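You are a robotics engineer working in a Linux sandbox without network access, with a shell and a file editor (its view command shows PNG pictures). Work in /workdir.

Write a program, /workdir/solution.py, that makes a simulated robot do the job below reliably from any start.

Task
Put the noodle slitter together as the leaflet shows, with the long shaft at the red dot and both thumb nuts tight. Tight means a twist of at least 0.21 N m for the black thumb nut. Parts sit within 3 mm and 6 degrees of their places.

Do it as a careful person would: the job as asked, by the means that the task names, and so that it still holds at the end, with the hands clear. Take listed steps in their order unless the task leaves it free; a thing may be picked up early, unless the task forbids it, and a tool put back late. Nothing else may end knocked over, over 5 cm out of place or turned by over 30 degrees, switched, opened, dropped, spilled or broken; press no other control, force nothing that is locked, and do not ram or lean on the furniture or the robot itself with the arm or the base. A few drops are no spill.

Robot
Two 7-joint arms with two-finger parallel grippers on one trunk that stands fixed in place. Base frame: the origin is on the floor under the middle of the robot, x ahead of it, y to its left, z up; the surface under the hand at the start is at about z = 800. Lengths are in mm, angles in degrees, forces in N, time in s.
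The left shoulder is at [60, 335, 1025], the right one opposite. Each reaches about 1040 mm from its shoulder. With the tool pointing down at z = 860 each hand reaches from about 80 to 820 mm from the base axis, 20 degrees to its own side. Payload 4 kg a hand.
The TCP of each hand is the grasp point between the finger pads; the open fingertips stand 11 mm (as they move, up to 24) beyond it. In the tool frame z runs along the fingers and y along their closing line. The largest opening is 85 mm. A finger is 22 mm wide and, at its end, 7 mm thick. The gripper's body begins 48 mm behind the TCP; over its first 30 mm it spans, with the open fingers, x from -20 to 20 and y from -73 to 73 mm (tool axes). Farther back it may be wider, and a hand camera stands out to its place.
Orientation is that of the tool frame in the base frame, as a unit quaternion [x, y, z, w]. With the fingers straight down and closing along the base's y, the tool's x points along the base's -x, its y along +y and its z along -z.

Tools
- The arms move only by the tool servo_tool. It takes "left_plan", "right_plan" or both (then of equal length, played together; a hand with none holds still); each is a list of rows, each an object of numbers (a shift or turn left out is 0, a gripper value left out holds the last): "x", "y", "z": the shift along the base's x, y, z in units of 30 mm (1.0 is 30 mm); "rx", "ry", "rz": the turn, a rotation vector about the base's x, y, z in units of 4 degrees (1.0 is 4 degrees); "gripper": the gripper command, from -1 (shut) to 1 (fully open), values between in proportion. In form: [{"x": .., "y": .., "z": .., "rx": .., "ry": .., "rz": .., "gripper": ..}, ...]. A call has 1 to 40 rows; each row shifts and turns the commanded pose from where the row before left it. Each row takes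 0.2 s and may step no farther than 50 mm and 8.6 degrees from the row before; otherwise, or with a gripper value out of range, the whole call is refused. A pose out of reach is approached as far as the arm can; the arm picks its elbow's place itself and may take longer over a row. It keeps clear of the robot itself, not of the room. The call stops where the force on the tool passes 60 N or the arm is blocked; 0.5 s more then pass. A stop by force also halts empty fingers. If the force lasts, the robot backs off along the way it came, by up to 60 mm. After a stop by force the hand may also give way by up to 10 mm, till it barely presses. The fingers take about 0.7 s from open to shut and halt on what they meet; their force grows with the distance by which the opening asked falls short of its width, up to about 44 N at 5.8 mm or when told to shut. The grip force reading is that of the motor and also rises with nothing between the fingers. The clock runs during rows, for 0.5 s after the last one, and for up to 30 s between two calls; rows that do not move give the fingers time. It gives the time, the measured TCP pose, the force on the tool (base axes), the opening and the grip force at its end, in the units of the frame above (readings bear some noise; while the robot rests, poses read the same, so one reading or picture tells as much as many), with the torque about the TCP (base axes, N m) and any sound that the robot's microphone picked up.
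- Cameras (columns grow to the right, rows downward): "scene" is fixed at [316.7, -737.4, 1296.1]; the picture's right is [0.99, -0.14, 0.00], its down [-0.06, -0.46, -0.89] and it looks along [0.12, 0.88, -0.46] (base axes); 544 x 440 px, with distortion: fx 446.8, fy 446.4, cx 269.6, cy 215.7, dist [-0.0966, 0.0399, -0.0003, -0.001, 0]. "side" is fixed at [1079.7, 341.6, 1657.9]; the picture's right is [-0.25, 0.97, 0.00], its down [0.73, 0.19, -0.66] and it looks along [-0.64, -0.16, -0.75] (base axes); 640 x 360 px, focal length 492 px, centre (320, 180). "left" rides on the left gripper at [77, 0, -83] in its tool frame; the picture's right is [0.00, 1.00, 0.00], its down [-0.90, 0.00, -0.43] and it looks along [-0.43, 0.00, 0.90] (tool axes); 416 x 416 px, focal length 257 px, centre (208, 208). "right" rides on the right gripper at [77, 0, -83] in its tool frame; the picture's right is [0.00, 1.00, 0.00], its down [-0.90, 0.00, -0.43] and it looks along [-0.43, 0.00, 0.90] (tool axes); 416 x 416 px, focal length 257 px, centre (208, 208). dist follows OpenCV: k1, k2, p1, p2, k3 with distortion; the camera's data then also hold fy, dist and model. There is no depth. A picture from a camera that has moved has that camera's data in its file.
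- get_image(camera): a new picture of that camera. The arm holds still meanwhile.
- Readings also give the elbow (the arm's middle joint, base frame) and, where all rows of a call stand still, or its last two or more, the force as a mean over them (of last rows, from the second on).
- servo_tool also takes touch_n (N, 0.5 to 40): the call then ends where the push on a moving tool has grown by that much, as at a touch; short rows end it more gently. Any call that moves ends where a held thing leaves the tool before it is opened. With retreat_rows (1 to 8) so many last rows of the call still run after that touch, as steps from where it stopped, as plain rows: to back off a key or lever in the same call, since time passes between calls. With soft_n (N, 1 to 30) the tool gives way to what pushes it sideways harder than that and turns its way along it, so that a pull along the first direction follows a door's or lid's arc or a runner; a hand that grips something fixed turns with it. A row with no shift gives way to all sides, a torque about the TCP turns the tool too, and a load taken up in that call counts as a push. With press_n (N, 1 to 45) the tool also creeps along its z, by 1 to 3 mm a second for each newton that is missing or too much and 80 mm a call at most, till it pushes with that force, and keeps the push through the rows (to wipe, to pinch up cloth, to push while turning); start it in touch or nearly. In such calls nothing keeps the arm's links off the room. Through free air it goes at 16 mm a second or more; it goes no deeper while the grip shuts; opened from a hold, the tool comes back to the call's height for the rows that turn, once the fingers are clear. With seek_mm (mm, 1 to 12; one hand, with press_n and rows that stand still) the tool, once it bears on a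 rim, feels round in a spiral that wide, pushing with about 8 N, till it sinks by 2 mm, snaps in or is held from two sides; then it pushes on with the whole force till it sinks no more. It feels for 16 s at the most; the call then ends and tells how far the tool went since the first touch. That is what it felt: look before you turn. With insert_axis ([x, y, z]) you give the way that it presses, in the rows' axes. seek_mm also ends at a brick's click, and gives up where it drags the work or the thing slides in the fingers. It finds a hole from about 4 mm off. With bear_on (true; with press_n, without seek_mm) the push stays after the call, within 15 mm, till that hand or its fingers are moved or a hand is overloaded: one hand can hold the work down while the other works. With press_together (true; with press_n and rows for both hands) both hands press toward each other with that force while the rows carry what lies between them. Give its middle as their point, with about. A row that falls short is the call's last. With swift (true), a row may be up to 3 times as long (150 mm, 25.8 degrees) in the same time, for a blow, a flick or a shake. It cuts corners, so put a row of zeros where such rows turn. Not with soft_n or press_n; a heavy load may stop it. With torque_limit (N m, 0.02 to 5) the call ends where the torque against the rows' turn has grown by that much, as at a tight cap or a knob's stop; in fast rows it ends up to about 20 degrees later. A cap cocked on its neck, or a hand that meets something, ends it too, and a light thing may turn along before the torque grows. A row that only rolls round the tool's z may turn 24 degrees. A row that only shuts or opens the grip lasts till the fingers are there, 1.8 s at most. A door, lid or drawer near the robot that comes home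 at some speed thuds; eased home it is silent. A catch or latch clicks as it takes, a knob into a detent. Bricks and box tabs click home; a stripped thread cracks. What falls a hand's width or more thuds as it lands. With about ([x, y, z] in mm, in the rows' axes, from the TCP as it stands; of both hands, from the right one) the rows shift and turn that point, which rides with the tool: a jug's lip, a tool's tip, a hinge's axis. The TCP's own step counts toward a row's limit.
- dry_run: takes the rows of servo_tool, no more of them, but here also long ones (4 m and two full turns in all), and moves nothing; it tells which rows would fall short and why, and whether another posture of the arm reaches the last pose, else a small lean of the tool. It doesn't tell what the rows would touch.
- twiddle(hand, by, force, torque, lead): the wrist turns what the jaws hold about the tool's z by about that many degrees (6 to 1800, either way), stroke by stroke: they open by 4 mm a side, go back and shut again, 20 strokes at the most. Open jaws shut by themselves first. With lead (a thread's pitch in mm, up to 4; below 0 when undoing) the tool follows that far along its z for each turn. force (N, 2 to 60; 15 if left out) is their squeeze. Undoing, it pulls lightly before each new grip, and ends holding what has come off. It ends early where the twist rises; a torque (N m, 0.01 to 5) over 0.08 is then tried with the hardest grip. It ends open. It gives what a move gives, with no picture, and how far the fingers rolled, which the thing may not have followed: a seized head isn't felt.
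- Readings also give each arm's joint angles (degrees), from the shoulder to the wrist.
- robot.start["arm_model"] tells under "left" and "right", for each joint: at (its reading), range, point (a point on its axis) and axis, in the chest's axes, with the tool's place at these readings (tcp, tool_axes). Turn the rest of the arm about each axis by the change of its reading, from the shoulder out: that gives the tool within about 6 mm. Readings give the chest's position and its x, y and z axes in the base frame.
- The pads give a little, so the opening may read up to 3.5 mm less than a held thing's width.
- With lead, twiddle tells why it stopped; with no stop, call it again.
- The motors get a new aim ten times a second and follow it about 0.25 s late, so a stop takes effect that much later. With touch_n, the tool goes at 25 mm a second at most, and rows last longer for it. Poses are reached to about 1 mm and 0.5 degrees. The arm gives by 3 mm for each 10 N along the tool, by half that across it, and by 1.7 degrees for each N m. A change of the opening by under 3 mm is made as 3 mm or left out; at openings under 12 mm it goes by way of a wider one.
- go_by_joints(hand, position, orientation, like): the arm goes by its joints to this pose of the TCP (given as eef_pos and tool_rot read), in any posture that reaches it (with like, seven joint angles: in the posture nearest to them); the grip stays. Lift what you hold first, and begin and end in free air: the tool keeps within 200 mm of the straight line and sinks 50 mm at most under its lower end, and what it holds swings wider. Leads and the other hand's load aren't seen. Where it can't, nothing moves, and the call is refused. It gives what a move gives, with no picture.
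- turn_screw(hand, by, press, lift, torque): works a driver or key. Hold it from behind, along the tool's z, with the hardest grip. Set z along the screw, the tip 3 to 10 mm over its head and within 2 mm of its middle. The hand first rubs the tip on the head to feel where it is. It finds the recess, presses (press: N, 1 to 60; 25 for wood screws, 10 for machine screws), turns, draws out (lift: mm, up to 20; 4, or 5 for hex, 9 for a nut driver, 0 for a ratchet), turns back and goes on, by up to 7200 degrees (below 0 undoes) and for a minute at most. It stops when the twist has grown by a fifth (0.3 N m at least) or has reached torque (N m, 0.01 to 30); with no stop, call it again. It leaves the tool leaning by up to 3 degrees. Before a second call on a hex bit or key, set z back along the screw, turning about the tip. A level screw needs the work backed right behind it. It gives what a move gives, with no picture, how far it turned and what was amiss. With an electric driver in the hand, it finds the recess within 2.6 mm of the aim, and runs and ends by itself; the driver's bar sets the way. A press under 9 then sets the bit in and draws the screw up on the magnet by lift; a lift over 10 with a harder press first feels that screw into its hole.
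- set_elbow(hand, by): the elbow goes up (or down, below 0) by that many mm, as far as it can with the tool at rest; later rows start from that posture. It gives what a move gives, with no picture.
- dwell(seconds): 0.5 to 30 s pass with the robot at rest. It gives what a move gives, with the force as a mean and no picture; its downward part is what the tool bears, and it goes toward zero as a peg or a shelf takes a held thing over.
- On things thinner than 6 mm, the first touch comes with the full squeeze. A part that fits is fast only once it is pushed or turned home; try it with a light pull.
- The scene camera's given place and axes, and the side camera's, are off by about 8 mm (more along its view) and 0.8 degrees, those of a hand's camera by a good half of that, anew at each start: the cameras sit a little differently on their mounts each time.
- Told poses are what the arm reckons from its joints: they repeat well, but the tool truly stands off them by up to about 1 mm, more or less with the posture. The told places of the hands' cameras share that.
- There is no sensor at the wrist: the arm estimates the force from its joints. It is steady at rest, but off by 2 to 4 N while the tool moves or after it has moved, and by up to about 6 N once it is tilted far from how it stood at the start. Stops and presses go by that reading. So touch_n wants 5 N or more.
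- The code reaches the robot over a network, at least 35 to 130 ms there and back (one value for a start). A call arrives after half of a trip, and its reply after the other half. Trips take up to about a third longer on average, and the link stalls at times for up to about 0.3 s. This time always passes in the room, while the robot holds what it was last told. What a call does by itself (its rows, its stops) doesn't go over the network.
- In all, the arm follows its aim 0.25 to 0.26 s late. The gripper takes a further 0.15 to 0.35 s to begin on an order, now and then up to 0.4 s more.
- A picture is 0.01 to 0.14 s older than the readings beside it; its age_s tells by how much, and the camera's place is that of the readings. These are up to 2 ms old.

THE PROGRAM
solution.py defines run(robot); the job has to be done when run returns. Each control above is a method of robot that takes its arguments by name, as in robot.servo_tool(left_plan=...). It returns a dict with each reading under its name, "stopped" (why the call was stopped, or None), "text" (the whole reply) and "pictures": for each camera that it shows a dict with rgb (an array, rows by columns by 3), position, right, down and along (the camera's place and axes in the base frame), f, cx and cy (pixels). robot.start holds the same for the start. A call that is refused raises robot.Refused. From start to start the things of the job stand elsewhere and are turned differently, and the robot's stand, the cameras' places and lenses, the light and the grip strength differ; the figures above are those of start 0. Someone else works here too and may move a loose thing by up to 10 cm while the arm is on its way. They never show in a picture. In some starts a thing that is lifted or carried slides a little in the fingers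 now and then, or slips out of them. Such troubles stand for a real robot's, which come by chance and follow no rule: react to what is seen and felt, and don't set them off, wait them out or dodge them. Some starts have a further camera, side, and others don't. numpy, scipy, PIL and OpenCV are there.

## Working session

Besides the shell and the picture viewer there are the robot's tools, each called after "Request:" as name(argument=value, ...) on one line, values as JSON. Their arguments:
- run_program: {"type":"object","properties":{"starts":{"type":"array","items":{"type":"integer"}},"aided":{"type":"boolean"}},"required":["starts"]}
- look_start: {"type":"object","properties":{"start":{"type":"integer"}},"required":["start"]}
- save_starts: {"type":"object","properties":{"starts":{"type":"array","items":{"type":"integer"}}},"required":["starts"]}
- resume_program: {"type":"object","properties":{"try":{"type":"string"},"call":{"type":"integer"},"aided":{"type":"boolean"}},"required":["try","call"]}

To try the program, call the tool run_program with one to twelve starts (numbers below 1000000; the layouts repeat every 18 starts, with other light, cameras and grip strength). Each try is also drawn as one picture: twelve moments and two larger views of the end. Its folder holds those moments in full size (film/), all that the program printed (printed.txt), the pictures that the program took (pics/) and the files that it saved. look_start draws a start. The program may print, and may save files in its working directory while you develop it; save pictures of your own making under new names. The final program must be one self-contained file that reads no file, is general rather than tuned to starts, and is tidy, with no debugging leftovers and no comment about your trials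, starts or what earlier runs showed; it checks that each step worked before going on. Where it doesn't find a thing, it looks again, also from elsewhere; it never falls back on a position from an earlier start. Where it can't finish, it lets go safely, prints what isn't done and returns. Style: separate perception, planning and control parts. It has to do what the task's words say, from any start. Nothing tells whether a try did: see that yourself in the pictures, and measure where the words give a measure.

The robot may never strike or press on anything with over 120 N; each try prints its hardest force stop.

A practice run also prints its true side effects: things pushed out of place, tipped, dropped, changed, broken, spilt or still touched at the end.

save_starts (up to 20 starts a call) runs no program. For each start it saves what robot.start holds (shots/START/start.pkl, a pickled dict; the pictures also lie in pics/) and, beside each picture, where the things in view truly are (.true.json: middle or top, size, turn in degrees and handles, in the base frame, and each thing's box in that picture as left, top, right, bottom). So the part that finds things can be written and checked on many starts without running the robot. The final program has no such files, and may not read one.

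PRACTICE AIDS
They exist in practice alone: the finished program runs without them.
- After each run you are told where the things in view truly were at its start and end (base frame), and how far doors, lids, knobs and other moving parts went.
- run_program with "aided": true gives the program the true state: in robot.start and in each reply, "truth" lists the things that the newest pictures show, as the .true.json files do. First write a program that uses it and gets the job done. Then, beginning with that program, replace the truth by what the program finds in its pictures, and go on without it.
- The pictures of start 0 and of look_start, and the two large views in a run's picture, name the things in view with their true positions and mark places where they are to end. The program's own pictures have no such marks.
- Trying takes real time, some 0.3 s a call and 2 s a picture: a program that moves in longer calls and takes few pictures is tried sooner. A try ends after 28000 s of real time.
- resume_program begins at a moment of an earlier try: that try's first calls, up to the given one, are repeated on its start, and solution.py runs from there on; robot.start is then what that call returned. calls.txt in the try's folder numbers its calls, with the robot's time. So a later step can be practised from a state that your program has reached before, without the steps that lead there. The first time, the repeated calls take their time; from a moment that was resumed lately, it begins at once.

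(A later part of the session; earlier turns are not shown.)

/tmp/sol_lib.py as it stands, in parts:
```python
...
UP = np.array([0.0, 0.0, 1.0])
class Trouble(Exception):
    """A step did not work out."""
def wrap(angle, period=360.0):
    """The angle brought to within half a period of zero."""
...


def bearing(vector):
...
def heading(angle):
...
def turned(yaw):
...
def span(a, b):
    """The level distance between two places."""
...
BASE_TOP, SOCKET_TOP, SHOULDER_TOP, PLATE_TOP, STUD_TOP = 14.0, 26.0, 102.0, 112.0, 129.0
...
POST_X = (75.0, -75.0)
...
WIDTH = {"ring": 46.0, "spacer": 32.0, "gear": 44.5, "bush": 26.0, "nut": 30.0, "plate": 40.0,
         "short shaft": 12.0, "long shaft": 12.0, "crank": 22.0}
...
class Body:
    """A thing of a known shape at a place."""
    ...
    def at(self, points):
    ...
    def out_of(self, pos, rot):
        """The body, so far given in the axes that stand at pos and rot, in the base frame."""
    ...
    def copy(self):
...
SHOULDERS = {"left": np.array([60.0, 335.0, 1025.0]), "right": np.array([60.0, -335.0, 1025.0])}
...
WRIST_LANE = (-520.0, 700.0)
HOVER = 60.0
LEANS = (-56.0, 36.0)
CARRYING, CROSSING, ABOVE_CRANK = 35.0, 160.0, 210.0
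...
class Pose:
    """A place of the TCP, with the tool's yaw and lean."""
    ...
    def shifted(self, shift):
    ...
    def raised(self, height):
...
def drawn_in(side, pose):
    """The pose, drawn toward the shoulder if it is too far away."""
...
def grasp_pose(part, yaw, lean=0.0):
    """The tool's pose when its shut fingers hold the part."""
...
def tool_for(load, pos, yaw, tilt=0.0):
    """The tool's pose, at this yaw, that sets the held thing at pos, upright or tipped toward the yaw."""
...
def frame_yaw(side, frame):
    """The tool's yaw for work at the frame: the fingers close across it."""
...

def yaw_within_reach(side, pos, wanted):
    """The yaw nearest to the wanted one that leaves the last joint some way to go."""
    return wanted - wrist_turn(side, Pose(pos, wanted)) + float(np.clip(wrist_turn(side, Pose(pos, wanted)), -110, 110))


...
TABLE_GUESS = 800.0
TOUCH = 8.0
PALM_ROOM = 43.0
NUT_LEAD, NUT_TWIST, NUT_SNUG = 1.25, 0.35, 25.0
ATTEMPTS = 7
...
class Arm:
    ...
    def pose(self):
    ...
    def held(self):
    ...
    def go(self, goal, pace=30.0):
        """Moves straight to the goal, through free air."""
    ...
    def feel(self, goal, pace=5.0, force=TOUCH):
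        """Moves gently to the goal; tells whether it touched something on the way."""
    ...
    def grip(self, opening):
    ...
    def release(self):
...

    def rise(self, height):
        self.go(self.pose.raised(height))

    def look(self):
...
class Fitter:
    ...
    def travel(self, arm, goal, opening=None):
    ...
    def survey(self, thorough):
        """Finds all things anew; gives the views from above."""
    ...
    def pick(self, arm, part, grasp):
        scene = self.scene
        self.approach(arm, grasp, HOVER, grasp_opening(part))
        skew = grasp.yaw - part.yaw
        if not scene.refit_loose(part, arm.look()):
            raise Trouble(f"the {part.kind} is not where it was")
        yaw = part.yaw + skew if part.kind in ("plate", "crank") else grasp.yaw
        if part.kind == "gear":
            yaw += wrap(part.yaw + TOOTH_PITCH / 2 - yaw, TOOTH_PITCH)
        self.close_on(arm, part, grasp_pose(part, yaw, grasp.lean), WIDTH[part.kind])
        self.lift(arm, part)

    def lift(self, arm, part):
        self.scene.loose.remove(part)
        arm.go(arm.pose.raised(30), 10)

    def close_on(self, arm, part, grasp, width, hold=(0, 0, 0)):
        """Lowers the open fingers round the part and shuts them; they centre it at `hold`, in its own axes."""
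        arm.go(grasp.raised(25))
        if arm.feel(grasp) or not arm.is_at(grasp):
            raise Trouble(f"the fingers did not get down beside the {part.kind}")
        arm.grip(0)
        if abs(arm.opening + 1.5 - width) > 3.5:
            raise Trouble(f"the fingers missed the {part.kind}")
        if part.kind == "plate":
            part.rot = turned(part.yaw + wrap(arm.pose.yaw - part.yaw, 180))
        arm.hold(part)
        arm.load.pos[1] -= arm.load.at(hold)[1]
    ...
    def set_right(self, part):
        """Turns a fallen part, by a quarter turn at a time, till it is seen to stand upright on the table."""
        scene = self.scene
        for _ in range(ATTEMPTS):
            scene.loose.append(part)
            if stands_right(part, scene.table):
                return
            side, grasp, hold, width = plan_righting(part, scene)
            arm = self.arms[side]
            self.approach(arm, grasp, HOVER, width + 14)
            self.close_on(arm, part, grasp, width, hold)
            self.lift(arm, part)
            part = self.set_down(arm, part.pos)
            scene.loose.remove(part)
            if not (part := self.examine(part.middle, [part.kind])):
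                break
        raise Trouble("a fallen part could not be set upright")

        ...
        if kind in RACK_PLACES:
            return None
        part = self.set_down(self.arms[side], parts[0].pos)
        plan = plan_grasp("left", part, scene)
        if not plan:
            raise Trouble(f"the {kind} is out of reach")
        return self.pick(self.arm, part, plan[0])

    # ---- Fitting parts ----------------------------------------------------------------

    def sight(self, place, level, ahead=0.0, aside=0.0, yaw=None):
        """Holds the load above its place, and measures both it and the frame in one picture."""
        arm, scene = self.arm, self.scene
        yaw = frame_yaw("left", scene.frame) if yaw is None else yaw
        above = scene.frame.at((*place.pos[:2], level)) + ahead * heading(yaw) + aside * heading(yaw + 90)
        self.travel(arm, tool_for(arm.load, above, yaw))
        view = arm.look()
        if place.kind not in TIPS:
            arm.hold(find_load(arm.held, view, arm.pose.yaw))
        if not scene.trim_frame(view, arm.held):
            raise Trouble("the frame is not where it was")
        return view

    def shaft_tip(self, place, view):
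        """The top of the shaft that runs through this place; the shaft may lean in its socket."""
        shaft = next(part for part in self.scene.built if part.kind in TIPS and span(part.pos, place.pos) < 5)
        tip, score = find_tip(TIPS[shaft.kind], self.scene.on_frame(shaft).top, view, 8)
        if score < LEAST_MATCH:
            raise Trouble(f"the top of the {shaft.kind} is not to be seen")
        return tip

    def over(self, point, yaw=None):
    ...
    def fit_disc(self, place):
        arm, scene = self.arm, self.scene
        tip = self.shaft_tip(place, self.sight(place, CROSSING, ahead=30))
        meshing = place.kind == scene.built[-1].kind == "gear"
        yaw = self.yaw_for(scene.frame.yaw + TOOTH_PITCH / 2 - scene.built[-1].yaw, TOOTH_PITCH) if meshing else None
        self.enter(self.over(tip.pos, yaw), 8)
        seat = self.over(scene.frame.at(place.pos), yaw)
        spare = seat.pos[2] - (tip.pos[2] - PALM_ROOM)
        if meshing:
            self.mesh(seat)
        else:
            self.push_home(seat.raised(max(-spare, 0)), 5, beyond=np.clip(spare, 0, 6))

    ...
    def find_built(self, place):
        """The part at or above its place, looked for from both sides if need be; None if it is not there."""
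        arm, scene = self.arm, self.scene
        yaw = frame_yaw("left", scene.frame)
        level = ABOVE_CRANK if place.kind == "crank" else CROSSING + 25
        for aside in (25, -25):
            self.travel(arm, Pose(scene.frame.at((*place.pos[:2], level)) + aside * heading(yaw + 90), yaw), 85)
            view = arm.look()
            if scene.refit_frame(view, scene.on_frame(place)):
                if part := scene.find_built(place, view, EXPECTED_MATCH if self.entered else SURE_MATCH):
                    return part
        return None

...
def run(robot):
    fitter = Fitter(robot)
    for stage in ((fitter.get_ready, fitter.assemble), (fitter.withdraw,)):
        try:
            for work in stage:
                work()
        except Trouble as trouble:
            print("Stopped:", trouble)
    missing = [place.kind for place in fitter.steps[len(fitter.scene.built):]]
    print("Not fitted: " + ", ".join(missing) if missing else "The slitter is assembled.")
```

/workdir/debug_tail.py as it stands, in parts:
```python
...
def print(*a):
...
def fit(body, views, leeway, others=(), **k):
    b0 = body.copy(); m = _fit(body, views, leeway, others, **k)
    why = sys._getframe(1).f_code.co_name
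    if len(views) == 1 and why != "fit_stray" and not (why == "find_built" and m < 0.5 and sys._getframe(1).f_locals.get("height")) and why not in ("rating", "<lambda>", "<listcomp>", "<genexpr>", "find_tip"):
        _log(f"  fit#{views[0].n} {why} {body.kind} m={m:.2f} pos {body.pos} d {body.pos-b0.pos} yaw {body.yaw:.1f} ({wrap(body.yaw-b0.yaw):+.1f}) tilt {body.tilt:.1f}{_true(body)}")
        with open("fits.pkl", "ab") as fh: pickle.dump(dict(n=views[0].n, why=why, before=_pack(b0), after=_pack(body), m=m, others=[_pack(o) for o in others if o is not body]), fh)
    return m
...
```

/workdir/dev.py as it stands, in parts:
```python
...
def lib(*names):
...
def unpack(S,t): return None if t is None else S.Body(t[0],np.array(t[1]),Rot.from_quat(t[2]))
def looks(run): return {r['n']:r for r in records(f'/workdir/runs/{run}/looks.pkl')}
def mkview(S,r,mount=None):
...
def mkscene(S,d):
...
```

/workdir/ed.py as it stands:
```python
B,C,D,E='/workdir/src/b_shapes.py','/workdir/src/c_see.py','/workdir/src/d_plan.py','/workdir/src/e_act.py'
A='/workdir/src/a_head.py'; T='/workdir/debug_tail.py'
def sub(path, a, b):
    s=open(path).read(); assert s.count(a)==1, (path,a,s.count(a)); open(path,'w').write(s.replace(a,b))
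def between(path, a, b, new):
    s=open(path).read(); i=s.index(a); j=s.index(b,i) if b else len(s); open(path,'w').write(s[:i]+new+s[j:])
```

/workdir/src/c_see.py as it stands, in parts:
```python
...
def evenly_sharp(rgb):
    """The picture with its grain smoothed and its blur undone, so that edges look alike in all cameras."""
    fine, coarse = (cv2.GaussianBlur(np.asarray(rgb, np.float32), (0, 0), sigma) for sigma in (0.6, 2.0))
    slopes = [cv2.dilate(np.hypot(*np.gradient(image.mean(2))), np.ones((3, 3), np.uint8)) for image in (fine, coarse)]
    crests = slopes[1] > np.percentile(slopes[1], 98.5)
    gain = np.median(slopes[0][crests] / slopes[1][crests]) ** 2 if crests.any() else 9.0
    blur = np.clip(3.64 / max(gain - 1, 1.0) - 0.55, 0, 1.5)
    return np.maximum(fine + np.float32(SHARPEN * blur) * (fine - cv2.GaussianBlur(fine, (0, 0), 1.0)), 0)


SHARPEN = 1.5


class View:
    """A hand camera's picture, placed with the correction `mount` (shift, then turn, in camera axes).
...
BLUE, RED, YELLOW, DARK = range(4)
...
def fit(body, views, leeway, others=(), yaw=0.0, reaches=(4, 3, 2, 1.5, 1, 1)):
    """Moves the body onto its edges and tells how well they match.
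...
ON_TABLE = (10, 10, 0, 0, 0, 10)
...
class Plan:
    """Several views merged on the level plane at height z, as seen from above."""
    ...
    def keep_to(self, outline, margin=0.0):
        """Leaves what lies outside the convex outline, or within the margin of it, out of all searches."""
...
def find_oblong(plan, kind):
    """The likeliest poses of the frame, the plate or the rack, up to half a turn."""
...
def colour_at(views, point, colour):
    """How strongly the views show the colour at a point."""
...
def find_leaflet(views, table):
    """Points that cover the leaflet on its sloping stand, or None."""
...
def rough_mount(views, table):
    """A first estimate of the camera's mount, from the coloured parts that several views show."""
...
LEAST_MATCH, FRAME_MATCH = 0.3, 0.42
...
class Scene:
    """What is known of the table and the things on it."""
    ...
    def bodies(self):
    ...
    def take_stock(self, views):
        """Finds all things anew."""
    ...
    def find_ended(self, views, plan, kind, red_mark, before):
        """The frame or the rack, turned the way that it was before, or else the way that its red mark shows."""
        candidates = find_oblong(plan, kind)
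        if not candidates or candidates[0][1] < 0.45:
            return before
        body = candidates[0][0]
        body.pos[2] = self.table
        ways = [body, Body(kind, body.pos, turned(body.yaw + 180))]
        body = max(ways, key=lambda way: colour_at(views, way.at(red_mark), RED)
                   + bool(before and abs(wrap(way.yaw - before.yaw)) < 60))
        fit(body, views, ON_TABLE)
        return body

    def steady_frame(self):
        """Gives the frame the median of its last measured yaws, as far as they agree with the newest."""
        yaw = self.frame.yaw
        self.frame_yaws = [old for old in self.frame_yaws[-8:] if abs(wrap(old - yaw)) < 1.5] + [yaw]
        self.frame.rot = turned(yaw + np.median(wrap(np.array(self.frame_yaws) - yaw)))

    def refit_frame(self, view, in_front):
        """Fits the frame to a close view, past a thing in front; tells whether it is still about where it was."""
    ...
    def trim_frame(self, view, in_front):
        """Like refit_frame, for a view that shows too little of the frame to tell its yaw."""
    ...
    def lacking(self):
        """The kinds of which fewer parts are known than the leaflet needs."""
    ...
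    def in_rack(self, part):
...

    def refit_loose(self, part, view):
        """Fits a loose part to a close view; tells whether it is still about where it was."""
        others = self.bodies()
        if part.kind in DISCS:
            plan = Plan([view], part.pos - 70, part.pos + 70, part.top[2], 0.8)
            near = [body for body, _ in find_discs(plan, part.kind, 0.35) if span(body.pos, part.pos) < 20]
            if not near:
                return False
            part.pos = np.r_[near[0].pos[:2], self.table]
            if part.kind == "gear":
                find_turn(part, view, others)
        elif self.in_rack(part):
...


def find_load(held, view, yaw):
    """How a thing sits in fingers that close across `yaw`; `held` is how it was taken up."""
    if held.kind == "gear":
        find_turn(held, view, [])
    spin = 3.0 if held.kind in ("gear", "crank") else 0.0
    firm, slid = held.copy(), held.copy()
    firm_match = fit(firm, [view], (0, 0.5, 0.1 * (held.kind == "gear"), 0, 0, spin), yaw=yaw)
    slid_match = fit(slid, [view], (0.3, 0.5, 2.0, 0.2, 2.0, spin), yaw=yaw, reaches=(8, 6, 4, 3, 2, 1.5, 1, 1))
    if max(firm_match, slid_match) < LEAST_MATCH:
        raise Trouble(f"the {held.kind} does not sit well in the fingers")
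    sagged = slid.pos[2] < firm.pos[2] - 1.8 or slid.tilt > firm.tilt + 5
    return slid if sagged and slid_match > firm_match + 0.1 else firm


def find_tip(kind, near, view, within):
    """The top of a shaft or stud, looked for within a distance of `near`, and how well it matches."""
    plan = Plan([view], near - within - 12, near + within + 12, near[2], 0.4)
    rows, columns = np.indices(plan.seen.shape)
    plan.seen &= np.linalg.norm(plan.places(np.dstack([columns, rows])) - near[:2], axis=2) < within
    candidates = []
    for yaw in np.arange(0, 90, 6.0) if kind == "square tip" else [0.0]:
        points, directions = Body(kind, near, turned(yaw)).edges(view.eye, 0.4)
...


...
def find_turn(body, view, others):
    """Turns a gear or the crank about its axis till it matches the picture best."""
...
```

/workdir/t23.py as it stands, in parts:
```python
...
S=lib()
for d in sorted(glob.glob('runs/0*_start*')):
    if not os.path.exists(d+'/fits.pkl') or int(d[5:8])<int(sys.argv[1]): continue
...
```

```bash
cd /workdir; python3 - <<'E'
from ed import *
sub(C,'''np.float32(SHARPEN * blur)''','''np.float32(1.2 * blur)''')
sub(C,'''SHARPEN = 1.5


''','')
between(C,'def find_load(','def find_tip(','''def find_load(held, view, yaw):
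    """How a thing sits in fingers that close across `yaw`; `held` is how it was taken up."""
    spin = 3.0 if held.kind in ("gear", "crank") else 0.0

    def fitted(rise, leeway, reaches):
        body = Body(held.kind, held.pos + rise * UP, held.rot)
        if body.kind == "gear":
            find_turn(body, view, [])
        return fit(body, [view], leeway, yaw=yaw, reaches=reaches + (3, 2, 1.5, 1, 1)), body

    firm_match, firm = fitted(0, (0, 0.5, 0.1 * (held.kind == "gear"), 0, 0, spin), (4,))
    rises = (0, 2, 4, -2, -4) if held.kind == "gear" else (0,)
    slid_match, slid = max((fitted(rise, (0.3, 0.5, 2.0, 0.2, 2.0, spin), () if rise else (8, 6, 4)) for rise in rises),
                           key=lambda pair: pair[0])
    if max(firm_match, slid_match) < LEAST_MATCH:
        raise Trouble(f"the {held.kind} does not sit well in the fingers")
    moved = not -1.8 < slid.pos[2] - firm.pos[2] < 3.0 or slid.tilt > firm.tilt + 5
    return slid if moved and slid_match > firm_match + 0.1 else firm


''')
sub(C,'''    def refit_loose(self, part, view):''','''    def rack_hangs(self, view, height, held):
        """Whether the view shows the rack lifted by about this height rather than on the table."""
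        others = [body for body in self.bodies() if body is not self.rack] + [held]
        standing, hanging = (fit(Body("rack", self.rack.pos + z * UP, self.rack.rot), [view], (2, 2, 1, 1, 1, 2), others)
                             for z in (0, height))
        return hanging > standing + 0.05

    def refit_loose(self, part, view):''')
sub(E,'''        self.close_on(arm, part, grasp_pose(part, yaw, grasp.lean), WIDTH[part.kind])
        self.lift(arm, part)

    def lift(self, arm, part):
        self.scene.loose.remove(part)
        arm.go(arm.pose.raised(30), 10)
''','''        self.close_on(arm, part, grasp_pose(part, yaw, grasp.lean), WIDTH[part.kind])
        scene.loose.remove(part)
        if scene.in_rack(part):
            self.draw_from_rack(arm)
        else:
            arm.rise(LIFT, 10)

    def draw_from_rack(self, arm):
        """Lifts the load slowly out of the rack; should the rack come along, sets it back and tries again."""
        start = arm.pose
        for _ in range(3):
            arm.go(start.raised(LIFT), 2.5)
            if not self.scene.rack_hangs(arm.look(), LIFT, arm.held):
                return
            arm.feel(start.raised(-2), 3)
        arm.release()
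        raise Trouble("a part sticks in the rack")
''')
sub(E,'''            self.close_on(arm, part, grasp, width, hold)
            self.lift(arm, part)
''','''            self.close_on(arm, part, grasp, width, hold)
            scene.loose.remove(part)
            arm.rise(LIFT, 10)
''')
sub(E,'''    def rise(self, height):
        self.go(self.pose.raised(height))''','''    def rise(self, height, pace=30.0):
        self.go(self.pose.raised(height), pace)''')
sub(E,'''TOUCH = 8.0
''','''TOUCH = 8.0
LIFT = 30.0
''')
sub(E,'''            self.travel(arm, Pose(scene.frame.at((*place.pos[:2], level)) + aside * heading(yaw + 90), yaw), 85)
''','''            above = Pose(scene.frame.at((*place.pos[:2], level)) + aside * heading(yaw + 90), yaw)
            self.travel(arm, drawn_in("left", above), 85)
''')
sub(E,'''        self.travel(arm, tool_for(arm.load, above, yaw))
        view = arm.look()''','''        self.travel(arm, drawn_in("left", tool_for(arm.load, above, yaw)))
        view = arm.look()''')
sub(E,'''        seat = self.over(scene.frame.at(place.pos), yaw)
        spare =''','''        seat = self.over(scene.frame.at(place.pos + [OUTWARD * np.sign(place.pos[0]), 0, 0]), yaw)
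        spare =''')
sub(E,'''PALM_ROOM = 43.0
''','''OUTWARD = 0.5
''')
sub(D,'''HOVER = 60.0
''','''HOVER, PALM_ROOM = 60.0, 43.0
STUD_REACH, FRAME_SLIDE = 682.0, 40.0
''')
sub(D,'''def yaw_within_reach(''','''def plan_slide(frame):
    """A grasp on the near post and the pose to draw it to, if the left arm can't turn a nut on the far one."""
    posts = [frame.at((x, 0, STUD_TOP - PALM_ROOM + 4)) for x in POST_X]
    near, far = sorted(posts, key=lambda post: span(post, SHOULDERS["left"]))
    if span(far, SHOULDERS["left"]) < STUD_REACH:
        return None
    grasp = Pose(near, frame_yaw("left", frame))
    return grasp, grasp.shifted(FRAME_SLIDE * heading(bearing(near - far)))


def yaw_within_reach(''')
sub(E,'''    # ---- Fitting parts ----------------------------------------------------------------
''','''    # ---- Fitting parts ----------------------------------------------------------------

    def draw_frame_near(self):
        """Slides the empty frame a little nearer, if it stands too far away to be worked on."""
        arm = self.arm
        for _ in range(3):
            if not (plan := plan_slide(self.scene.frame)):
                return
            self.travel(arm, plan[0].raised(75), 40)
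            if not arm.feel(plan[0]):
                arm.grip(0)
                arm.feel(plan[1], force=35)
                arm.release()
            arm.rise(75)
            self.survey(thorough=False)
''')
sub(E,'''((fitter.get_ready, fitter.assemble), (fitter.withdraw,))''','''((fitter.get_ready, fitter.draw_frame_near, fitter.assemble), (fitter.withdraw,))''')
sub(T,'''    why = sys._getframe(1).f_code.co_name
    if len(views) == 1''','''    why = sys._getframe(1).f_code.co_name
    if why == "fitted" and not sys._getframe(1).f_locals["rise"] or sys._getframe(2).f_code.co_name == "rack_hangs": why = "find_load" if why == "fitted" else "rack_hangs"
    if len(views) == 1''')
E
python3 - <<'E'
from dev import *
S=lib()
for d,hs in (('024_start53',(0,5,12,20,30,45)),('025_start53',(30,45,0,8,18,30))):
    for (n,r),h in zip(looks(d).items(),hs):
        v=mkview(S,r); sc=mkscene(S,r['state']); held=unpack(S,r['state']['loads']['left']).out_of(r['pos'],Rot.from_quat(r['rot']))
        o=[b for b in sc.bodies() if b is not sc.rack]+[held]
        print(d,h,[round(S.fit(S.Body('rack',sc.rack.pos+z*S.UP,sc.rack.rot),[v],(2,2,1,1,1,2),o),2) for z in (0,h)],sc.rack_hangs(v,h,held))
E
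```

```text
024_start53 0 [0.77, 0.77] False
024_start53 5 [0.79, 0.73] False
024_start53 12 [0.75, 0.39] False
024_start53 20 [0.73, 0.3] False
024_start53 30 [0.68, 0.31] False
024_start53 45 [0.65, 0.26] False
025_start53 30 [0.35, 0.81] True
025_start53 45 [0.36, 0.85] True
025_start53 0 [0.75, 0.75] False
025_start53 8 [0.75, 0.52] False
025_start53 18 [0.7, 0.18] False
025_start53 30 [0.64, 0.3] False
```

```bash
cd /workdir; cat > t26.py <<'E'
from dev import *
import os,sys
S=lib()
for d in sorted(glob.glob('runs/0*_start*')):
    if not os.path.exists(d+'/looks.pkl') or int(d[5:8])<15: continue
    L=list(looks(d[5:]).values()); groups=[]; cur=[]
    for r in L:
        if r['why']=='tour' and r['state']['built']: cur.append(r)
        elif cur: groups.append(cur); cur=[]
    seen=set()
    for g in groups:
        sc=mkscene(S,g[-1]['state']); nb=len(sc.built)
        if nb in seen or len(g)<8: continue
        seen.add(nb)
        V=[mkview(S,r) for r in g]
        plan=S.Plan(V,S.WORK_LOW,S.WORK_HIGH,sc.table+12,2.0).keep_to(sc.outline)
        c=S.find_oblong(plan,'frame'); out=[]
        for b,s in c:
            b.pos[2]=sc.table
            out.append((round(S.span(b.pos,sc.frame.pos)),round(S.wrap(b.yaw-sc.frame.yaw,180)),round(s,2),round(S.fit(b,V,S.ON_TABLE),2),round(S.span(b.pos,sc.frame.pos),1)))
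        print(d[5:],nb,len(g),out)
E
python3 t26.py
```

```text
015_start26 1 8 [(0, 0, 0.64, 0.64, 0.4), (408, 54, 0.4, 0.12, 409.8), (531, -36, 0.33, 0.1, 533.1), (581, -36, 0.31, 0.17, 579.7)]
015_start27 14 8 [(4, 1, 0.43, 0.52, 0.6), (58, 1, 0.34, 0.27, 57.2), (703, 1, 0.31, 0.17, 702.4), (66, 1, 0.3, 0.23, 65.2)]
015_start28 4 8 [(0, -1, 0.49, 0.64, 0.8), (60, -1, 0.34, 0.32, 58.7), (279, 5, 0.32, 0.33, 278.7), (539, 2, 0.3, 0.15, 538.6)]
015_start28 18 8 [(4, -1, 0.37, 0.54, 2.0), (278, 5, 0.31, 0.34, 277.5)]
015_start29 9 8 [(3, -1, 0.52, 0.58, 0.2), (609, 86, 0.31, 0.19, 607.4), (586, -4, 0.31, 0.18, 585.4), (59, -1, 0.3, 0.3, 58.3)]
015_start29 10 8 [(2, -1, 0.48, 0.57, 0.3), (587, -4, 0.31, 0.18, 585.8), (161, -1, 0.31, 0.35, 160.4), (607, 86, 0.31, 0.18, 607.5)]
015_start30 2 8 [(2, -1, 0.7, 0.59, 0.9), (148, 23, 0.34, 0.31, 147.4), (639, -70, 0.32, 0.14, 639.0), (60, -1, 0.32, 0.32, 60.5)]
015_start30 12 8 [(2, -1, 0.39, 0.52, 1.0), (149, 23, 0.34, 0.31, 147.6), (64, -1, 0.34, 0.32, 65.0), (639, -70, 0.31, 0.13, 639.6)]
015_start31 4 8 [(3, -1, 0.45, 0.56, 0.8), (345, 8, 0.38, 0.26, 344.2), (136, 8, 0.36, 0.16, 134.5), (406, -82, 0.35, 0.11, 405.1)]
015_start31 5 8 [(3, -1, 0.42, 0.53, 0.6), (345, 8, 0.38, 0.26, 345.2), (135, 8, 0.36, 0.16, 134.3), (404, -82, 0.34, 0.1, 403.6)]
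015_start33 3 8 [(0, 1, 0.7, 0.68, 0.2), (212, -86, 0.35, 0.39, 211.6), (62, 1, 0.34, 0.37, 61.5)]
015_start33 9 8 [(2, 1, 0.6, 0.61, 0.8), (212, -86, 0.33, 0.36, 212.0)]
015_start33 11 8 [(0, 1, 0.56, 0.61, 0.1), (212, -86, 0.33, 0.4, 211.9), (62, 1, 0.3, 0.36, 62.3)]
019_start43 5 8 [(3, 1, 0.46, 0.61, 0.1), (373, 4, 0.41, 0.17, 371.7), (265, 1, 0.35, 0.34, 264.6), (63, 4, 0.33, 0.28, 61.5)]
019_start46 2 8 [(1, -1, 0.61, 0.63, 0.1), (59, -1, 0.36, 0.31, 58.0), (538, 2, 0.31, 0.17, 537.7), (667, -88, 0.31, 0.18, 667.4)]
019_start46 5 8 [(3, 2, 0.55, 0.6, 0.4), (59, -1, 0.35, 0.3, 59.1), (279, 5, 0.32, 0.32, 279.5), (538, 2, 0.31, 0.17, 538.0)]
019_start47 4 8 [(4, -1, 0.45, 0.47, 0.7), (612, 86, 0.31, 0.21, 609.8), (589, -4, 0.3, 0.2, 588.0)]
019_start48 5 8 [(1, -1, 0.56, 0.6, 0.6), (386, 20, 0.4, 0.22, 385.5), (524, 20, 0.39, 0.22, 522.9), (427, 20, 0.31, 0.17, 425.6)]
019_start48 10 8 [(2, -1, 0.46, 0.59, 0.2), (386, 20, 0.39, 0.24, 384.9), (524, 20, 0.38, 0.22, 522.8), (59, -1, 0.32, 0.31, 59.4)]
019_start49 1 8 [(2, -1, 0.74, 0.67, 1.0), (139, 8, 0.38, 0.16, 138.3), (355, 8, 0.37, 0.37, 354.0), (59, -1, 0.34, 0.28, 59.2)]
019_start50 7 8 [(2, 1, 0.39, 0.61, 1.0), (693, -80, 0.3, 0.17, 691.6), (709, 10, 0.3, 0.17, 709.0)]
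023_start58 7 8 [(345, 82, 0.37, 0.16, 346.2), (26, 4, 0.32, 0.24, 26.3), (596, 82, 0.31, 0.21, 595.9), (627, -8, 0.3, 0.17, 626.0)]
```

```bash
cd /workdir; python3 - <<'E'
from ed import *
between(C,'''        candidates = find_oblong(plan, kind)
        if not candidates or''','''    def steady_frame(''','''        candidates = [(before.copy(), 0.45)] if before else []
        for body, score in find_oblong(plan, kind):
            ways = [Body(kind, np.r_[body.pos[:2], self.table], turned(body.yaw + turn)) for turn in (0, 180)]
            candidates.append((max(ways, key=lambda way: colour_at(views, way.at(red_mark), RED)
                                   + bool(before and abs(wrap(way.yaw - before.yaw)) < 60)), score))
        rated = [(0.78, before)] + [(score + fit(body, views, ON_TABLE), body) for body, score in candidates]
        return max(rated, key=lambda pair: pair[0])[1]

''')
sub(E,'''        if not scene.trim_frame(view, arm.held):''','''        if not (scene.trim_frame(view, arm.held) or scene.refit_frame(view, arm.held)):''')
E
cat > t27.py <<'E'
from dev import *
import os,sys
S=lib()
_max=max
def mx(x,*a,**k):
    if sys._getframe(1).f_code.co_name=='find_ended' and isinstance(x[0],tuple): out.append([round(q[0],2) for q in x[1:]])
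    return _max(x,*a,**k)
S.max=mx
for d in sys.argv[1:]:
    L=[r for r in list(looks(d).values())[:16]]; out=[]
    V={s:[mkview(S,r) for r in L if r['side']==s] for s in('right','left')}
    for s in V: m,t=S.rough_mount(V[s],800)
    sc=S.Scene(t); lf=S.find_leaflet(V['left'],t)
    if lf is not None: sc.leaflet=lf
    sc.take_stock(V['left']+V['right']); print(d,round(t,1),lf is not None,sc.lacking(),out,flush=True)
E
time python3 t27.py 023_start58 019_start47 015_start30 015_start27 015_start31 023_start52 023_start54 023_start55 023_start56 023_start57 015_start33 019_start48
```

```text
023_start58 794.9 True [] [[1.12, 0.52, 0.45, 0.46], [1.14, 0.67, 0.63, 0.63]]
019_start47 794.5 True [] [[1.13, 0.51, 0.52, 0.5], [0.95, 0.57, 0.53, 0.64]]
015_start30 797.7 True [] [[1.11, 0.63, 0.64, 0.4], [1.17, 0.72, 0.59, 0.64]]
015_start27 796.4 True [] [[1.22, 0.47, 0.46, 0.51], [1.11, 0.7, 0.67, 0.65]]
015_start31 796.9 True [] [[1.16, 0.68, 0.48, 0.61], [1.1, 0.65, 0.64, 0.56]]
023_start52 792.8 True [] [[1.18, 0.52, 0.48, 0.47], [1.02, 0.6, 0.55, 0.53]]
023_start54 795.8 True [] [[1.32, 0.5, 0.45], [1.19, 0.77, 0.67, 0.62]]
023_start55 796.1 True [] [[1.17, 0.44, 0.42, 0.64], [1.09, 0.67, 0.66, 0.64]]
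023_start56 795.5 True [] [[1.16, 0.53, 0.45, 0.63], [1.14, 0.66, 0.56, 0.59]]
023_start57 795.3 True [] [[1.25, 0.46, 0.42, 0.47], [1.12, 0.59, 0.67, 0.85]]
015_start33 792.1 True [] [[1.18, 0.57, 0.44, 0.65], [1.12, 0.66, 0.62]]
019_start48 794.2 True [] [[1.13, 0.51, 0.42], [1.05, 0.59, 0.62, 0.55]]
real	2m30.081s
user	2m35.006s
sys	0m1.352s
```

```bash
cd /workdir; python3 build.py dev
```

```text
(no output)
```

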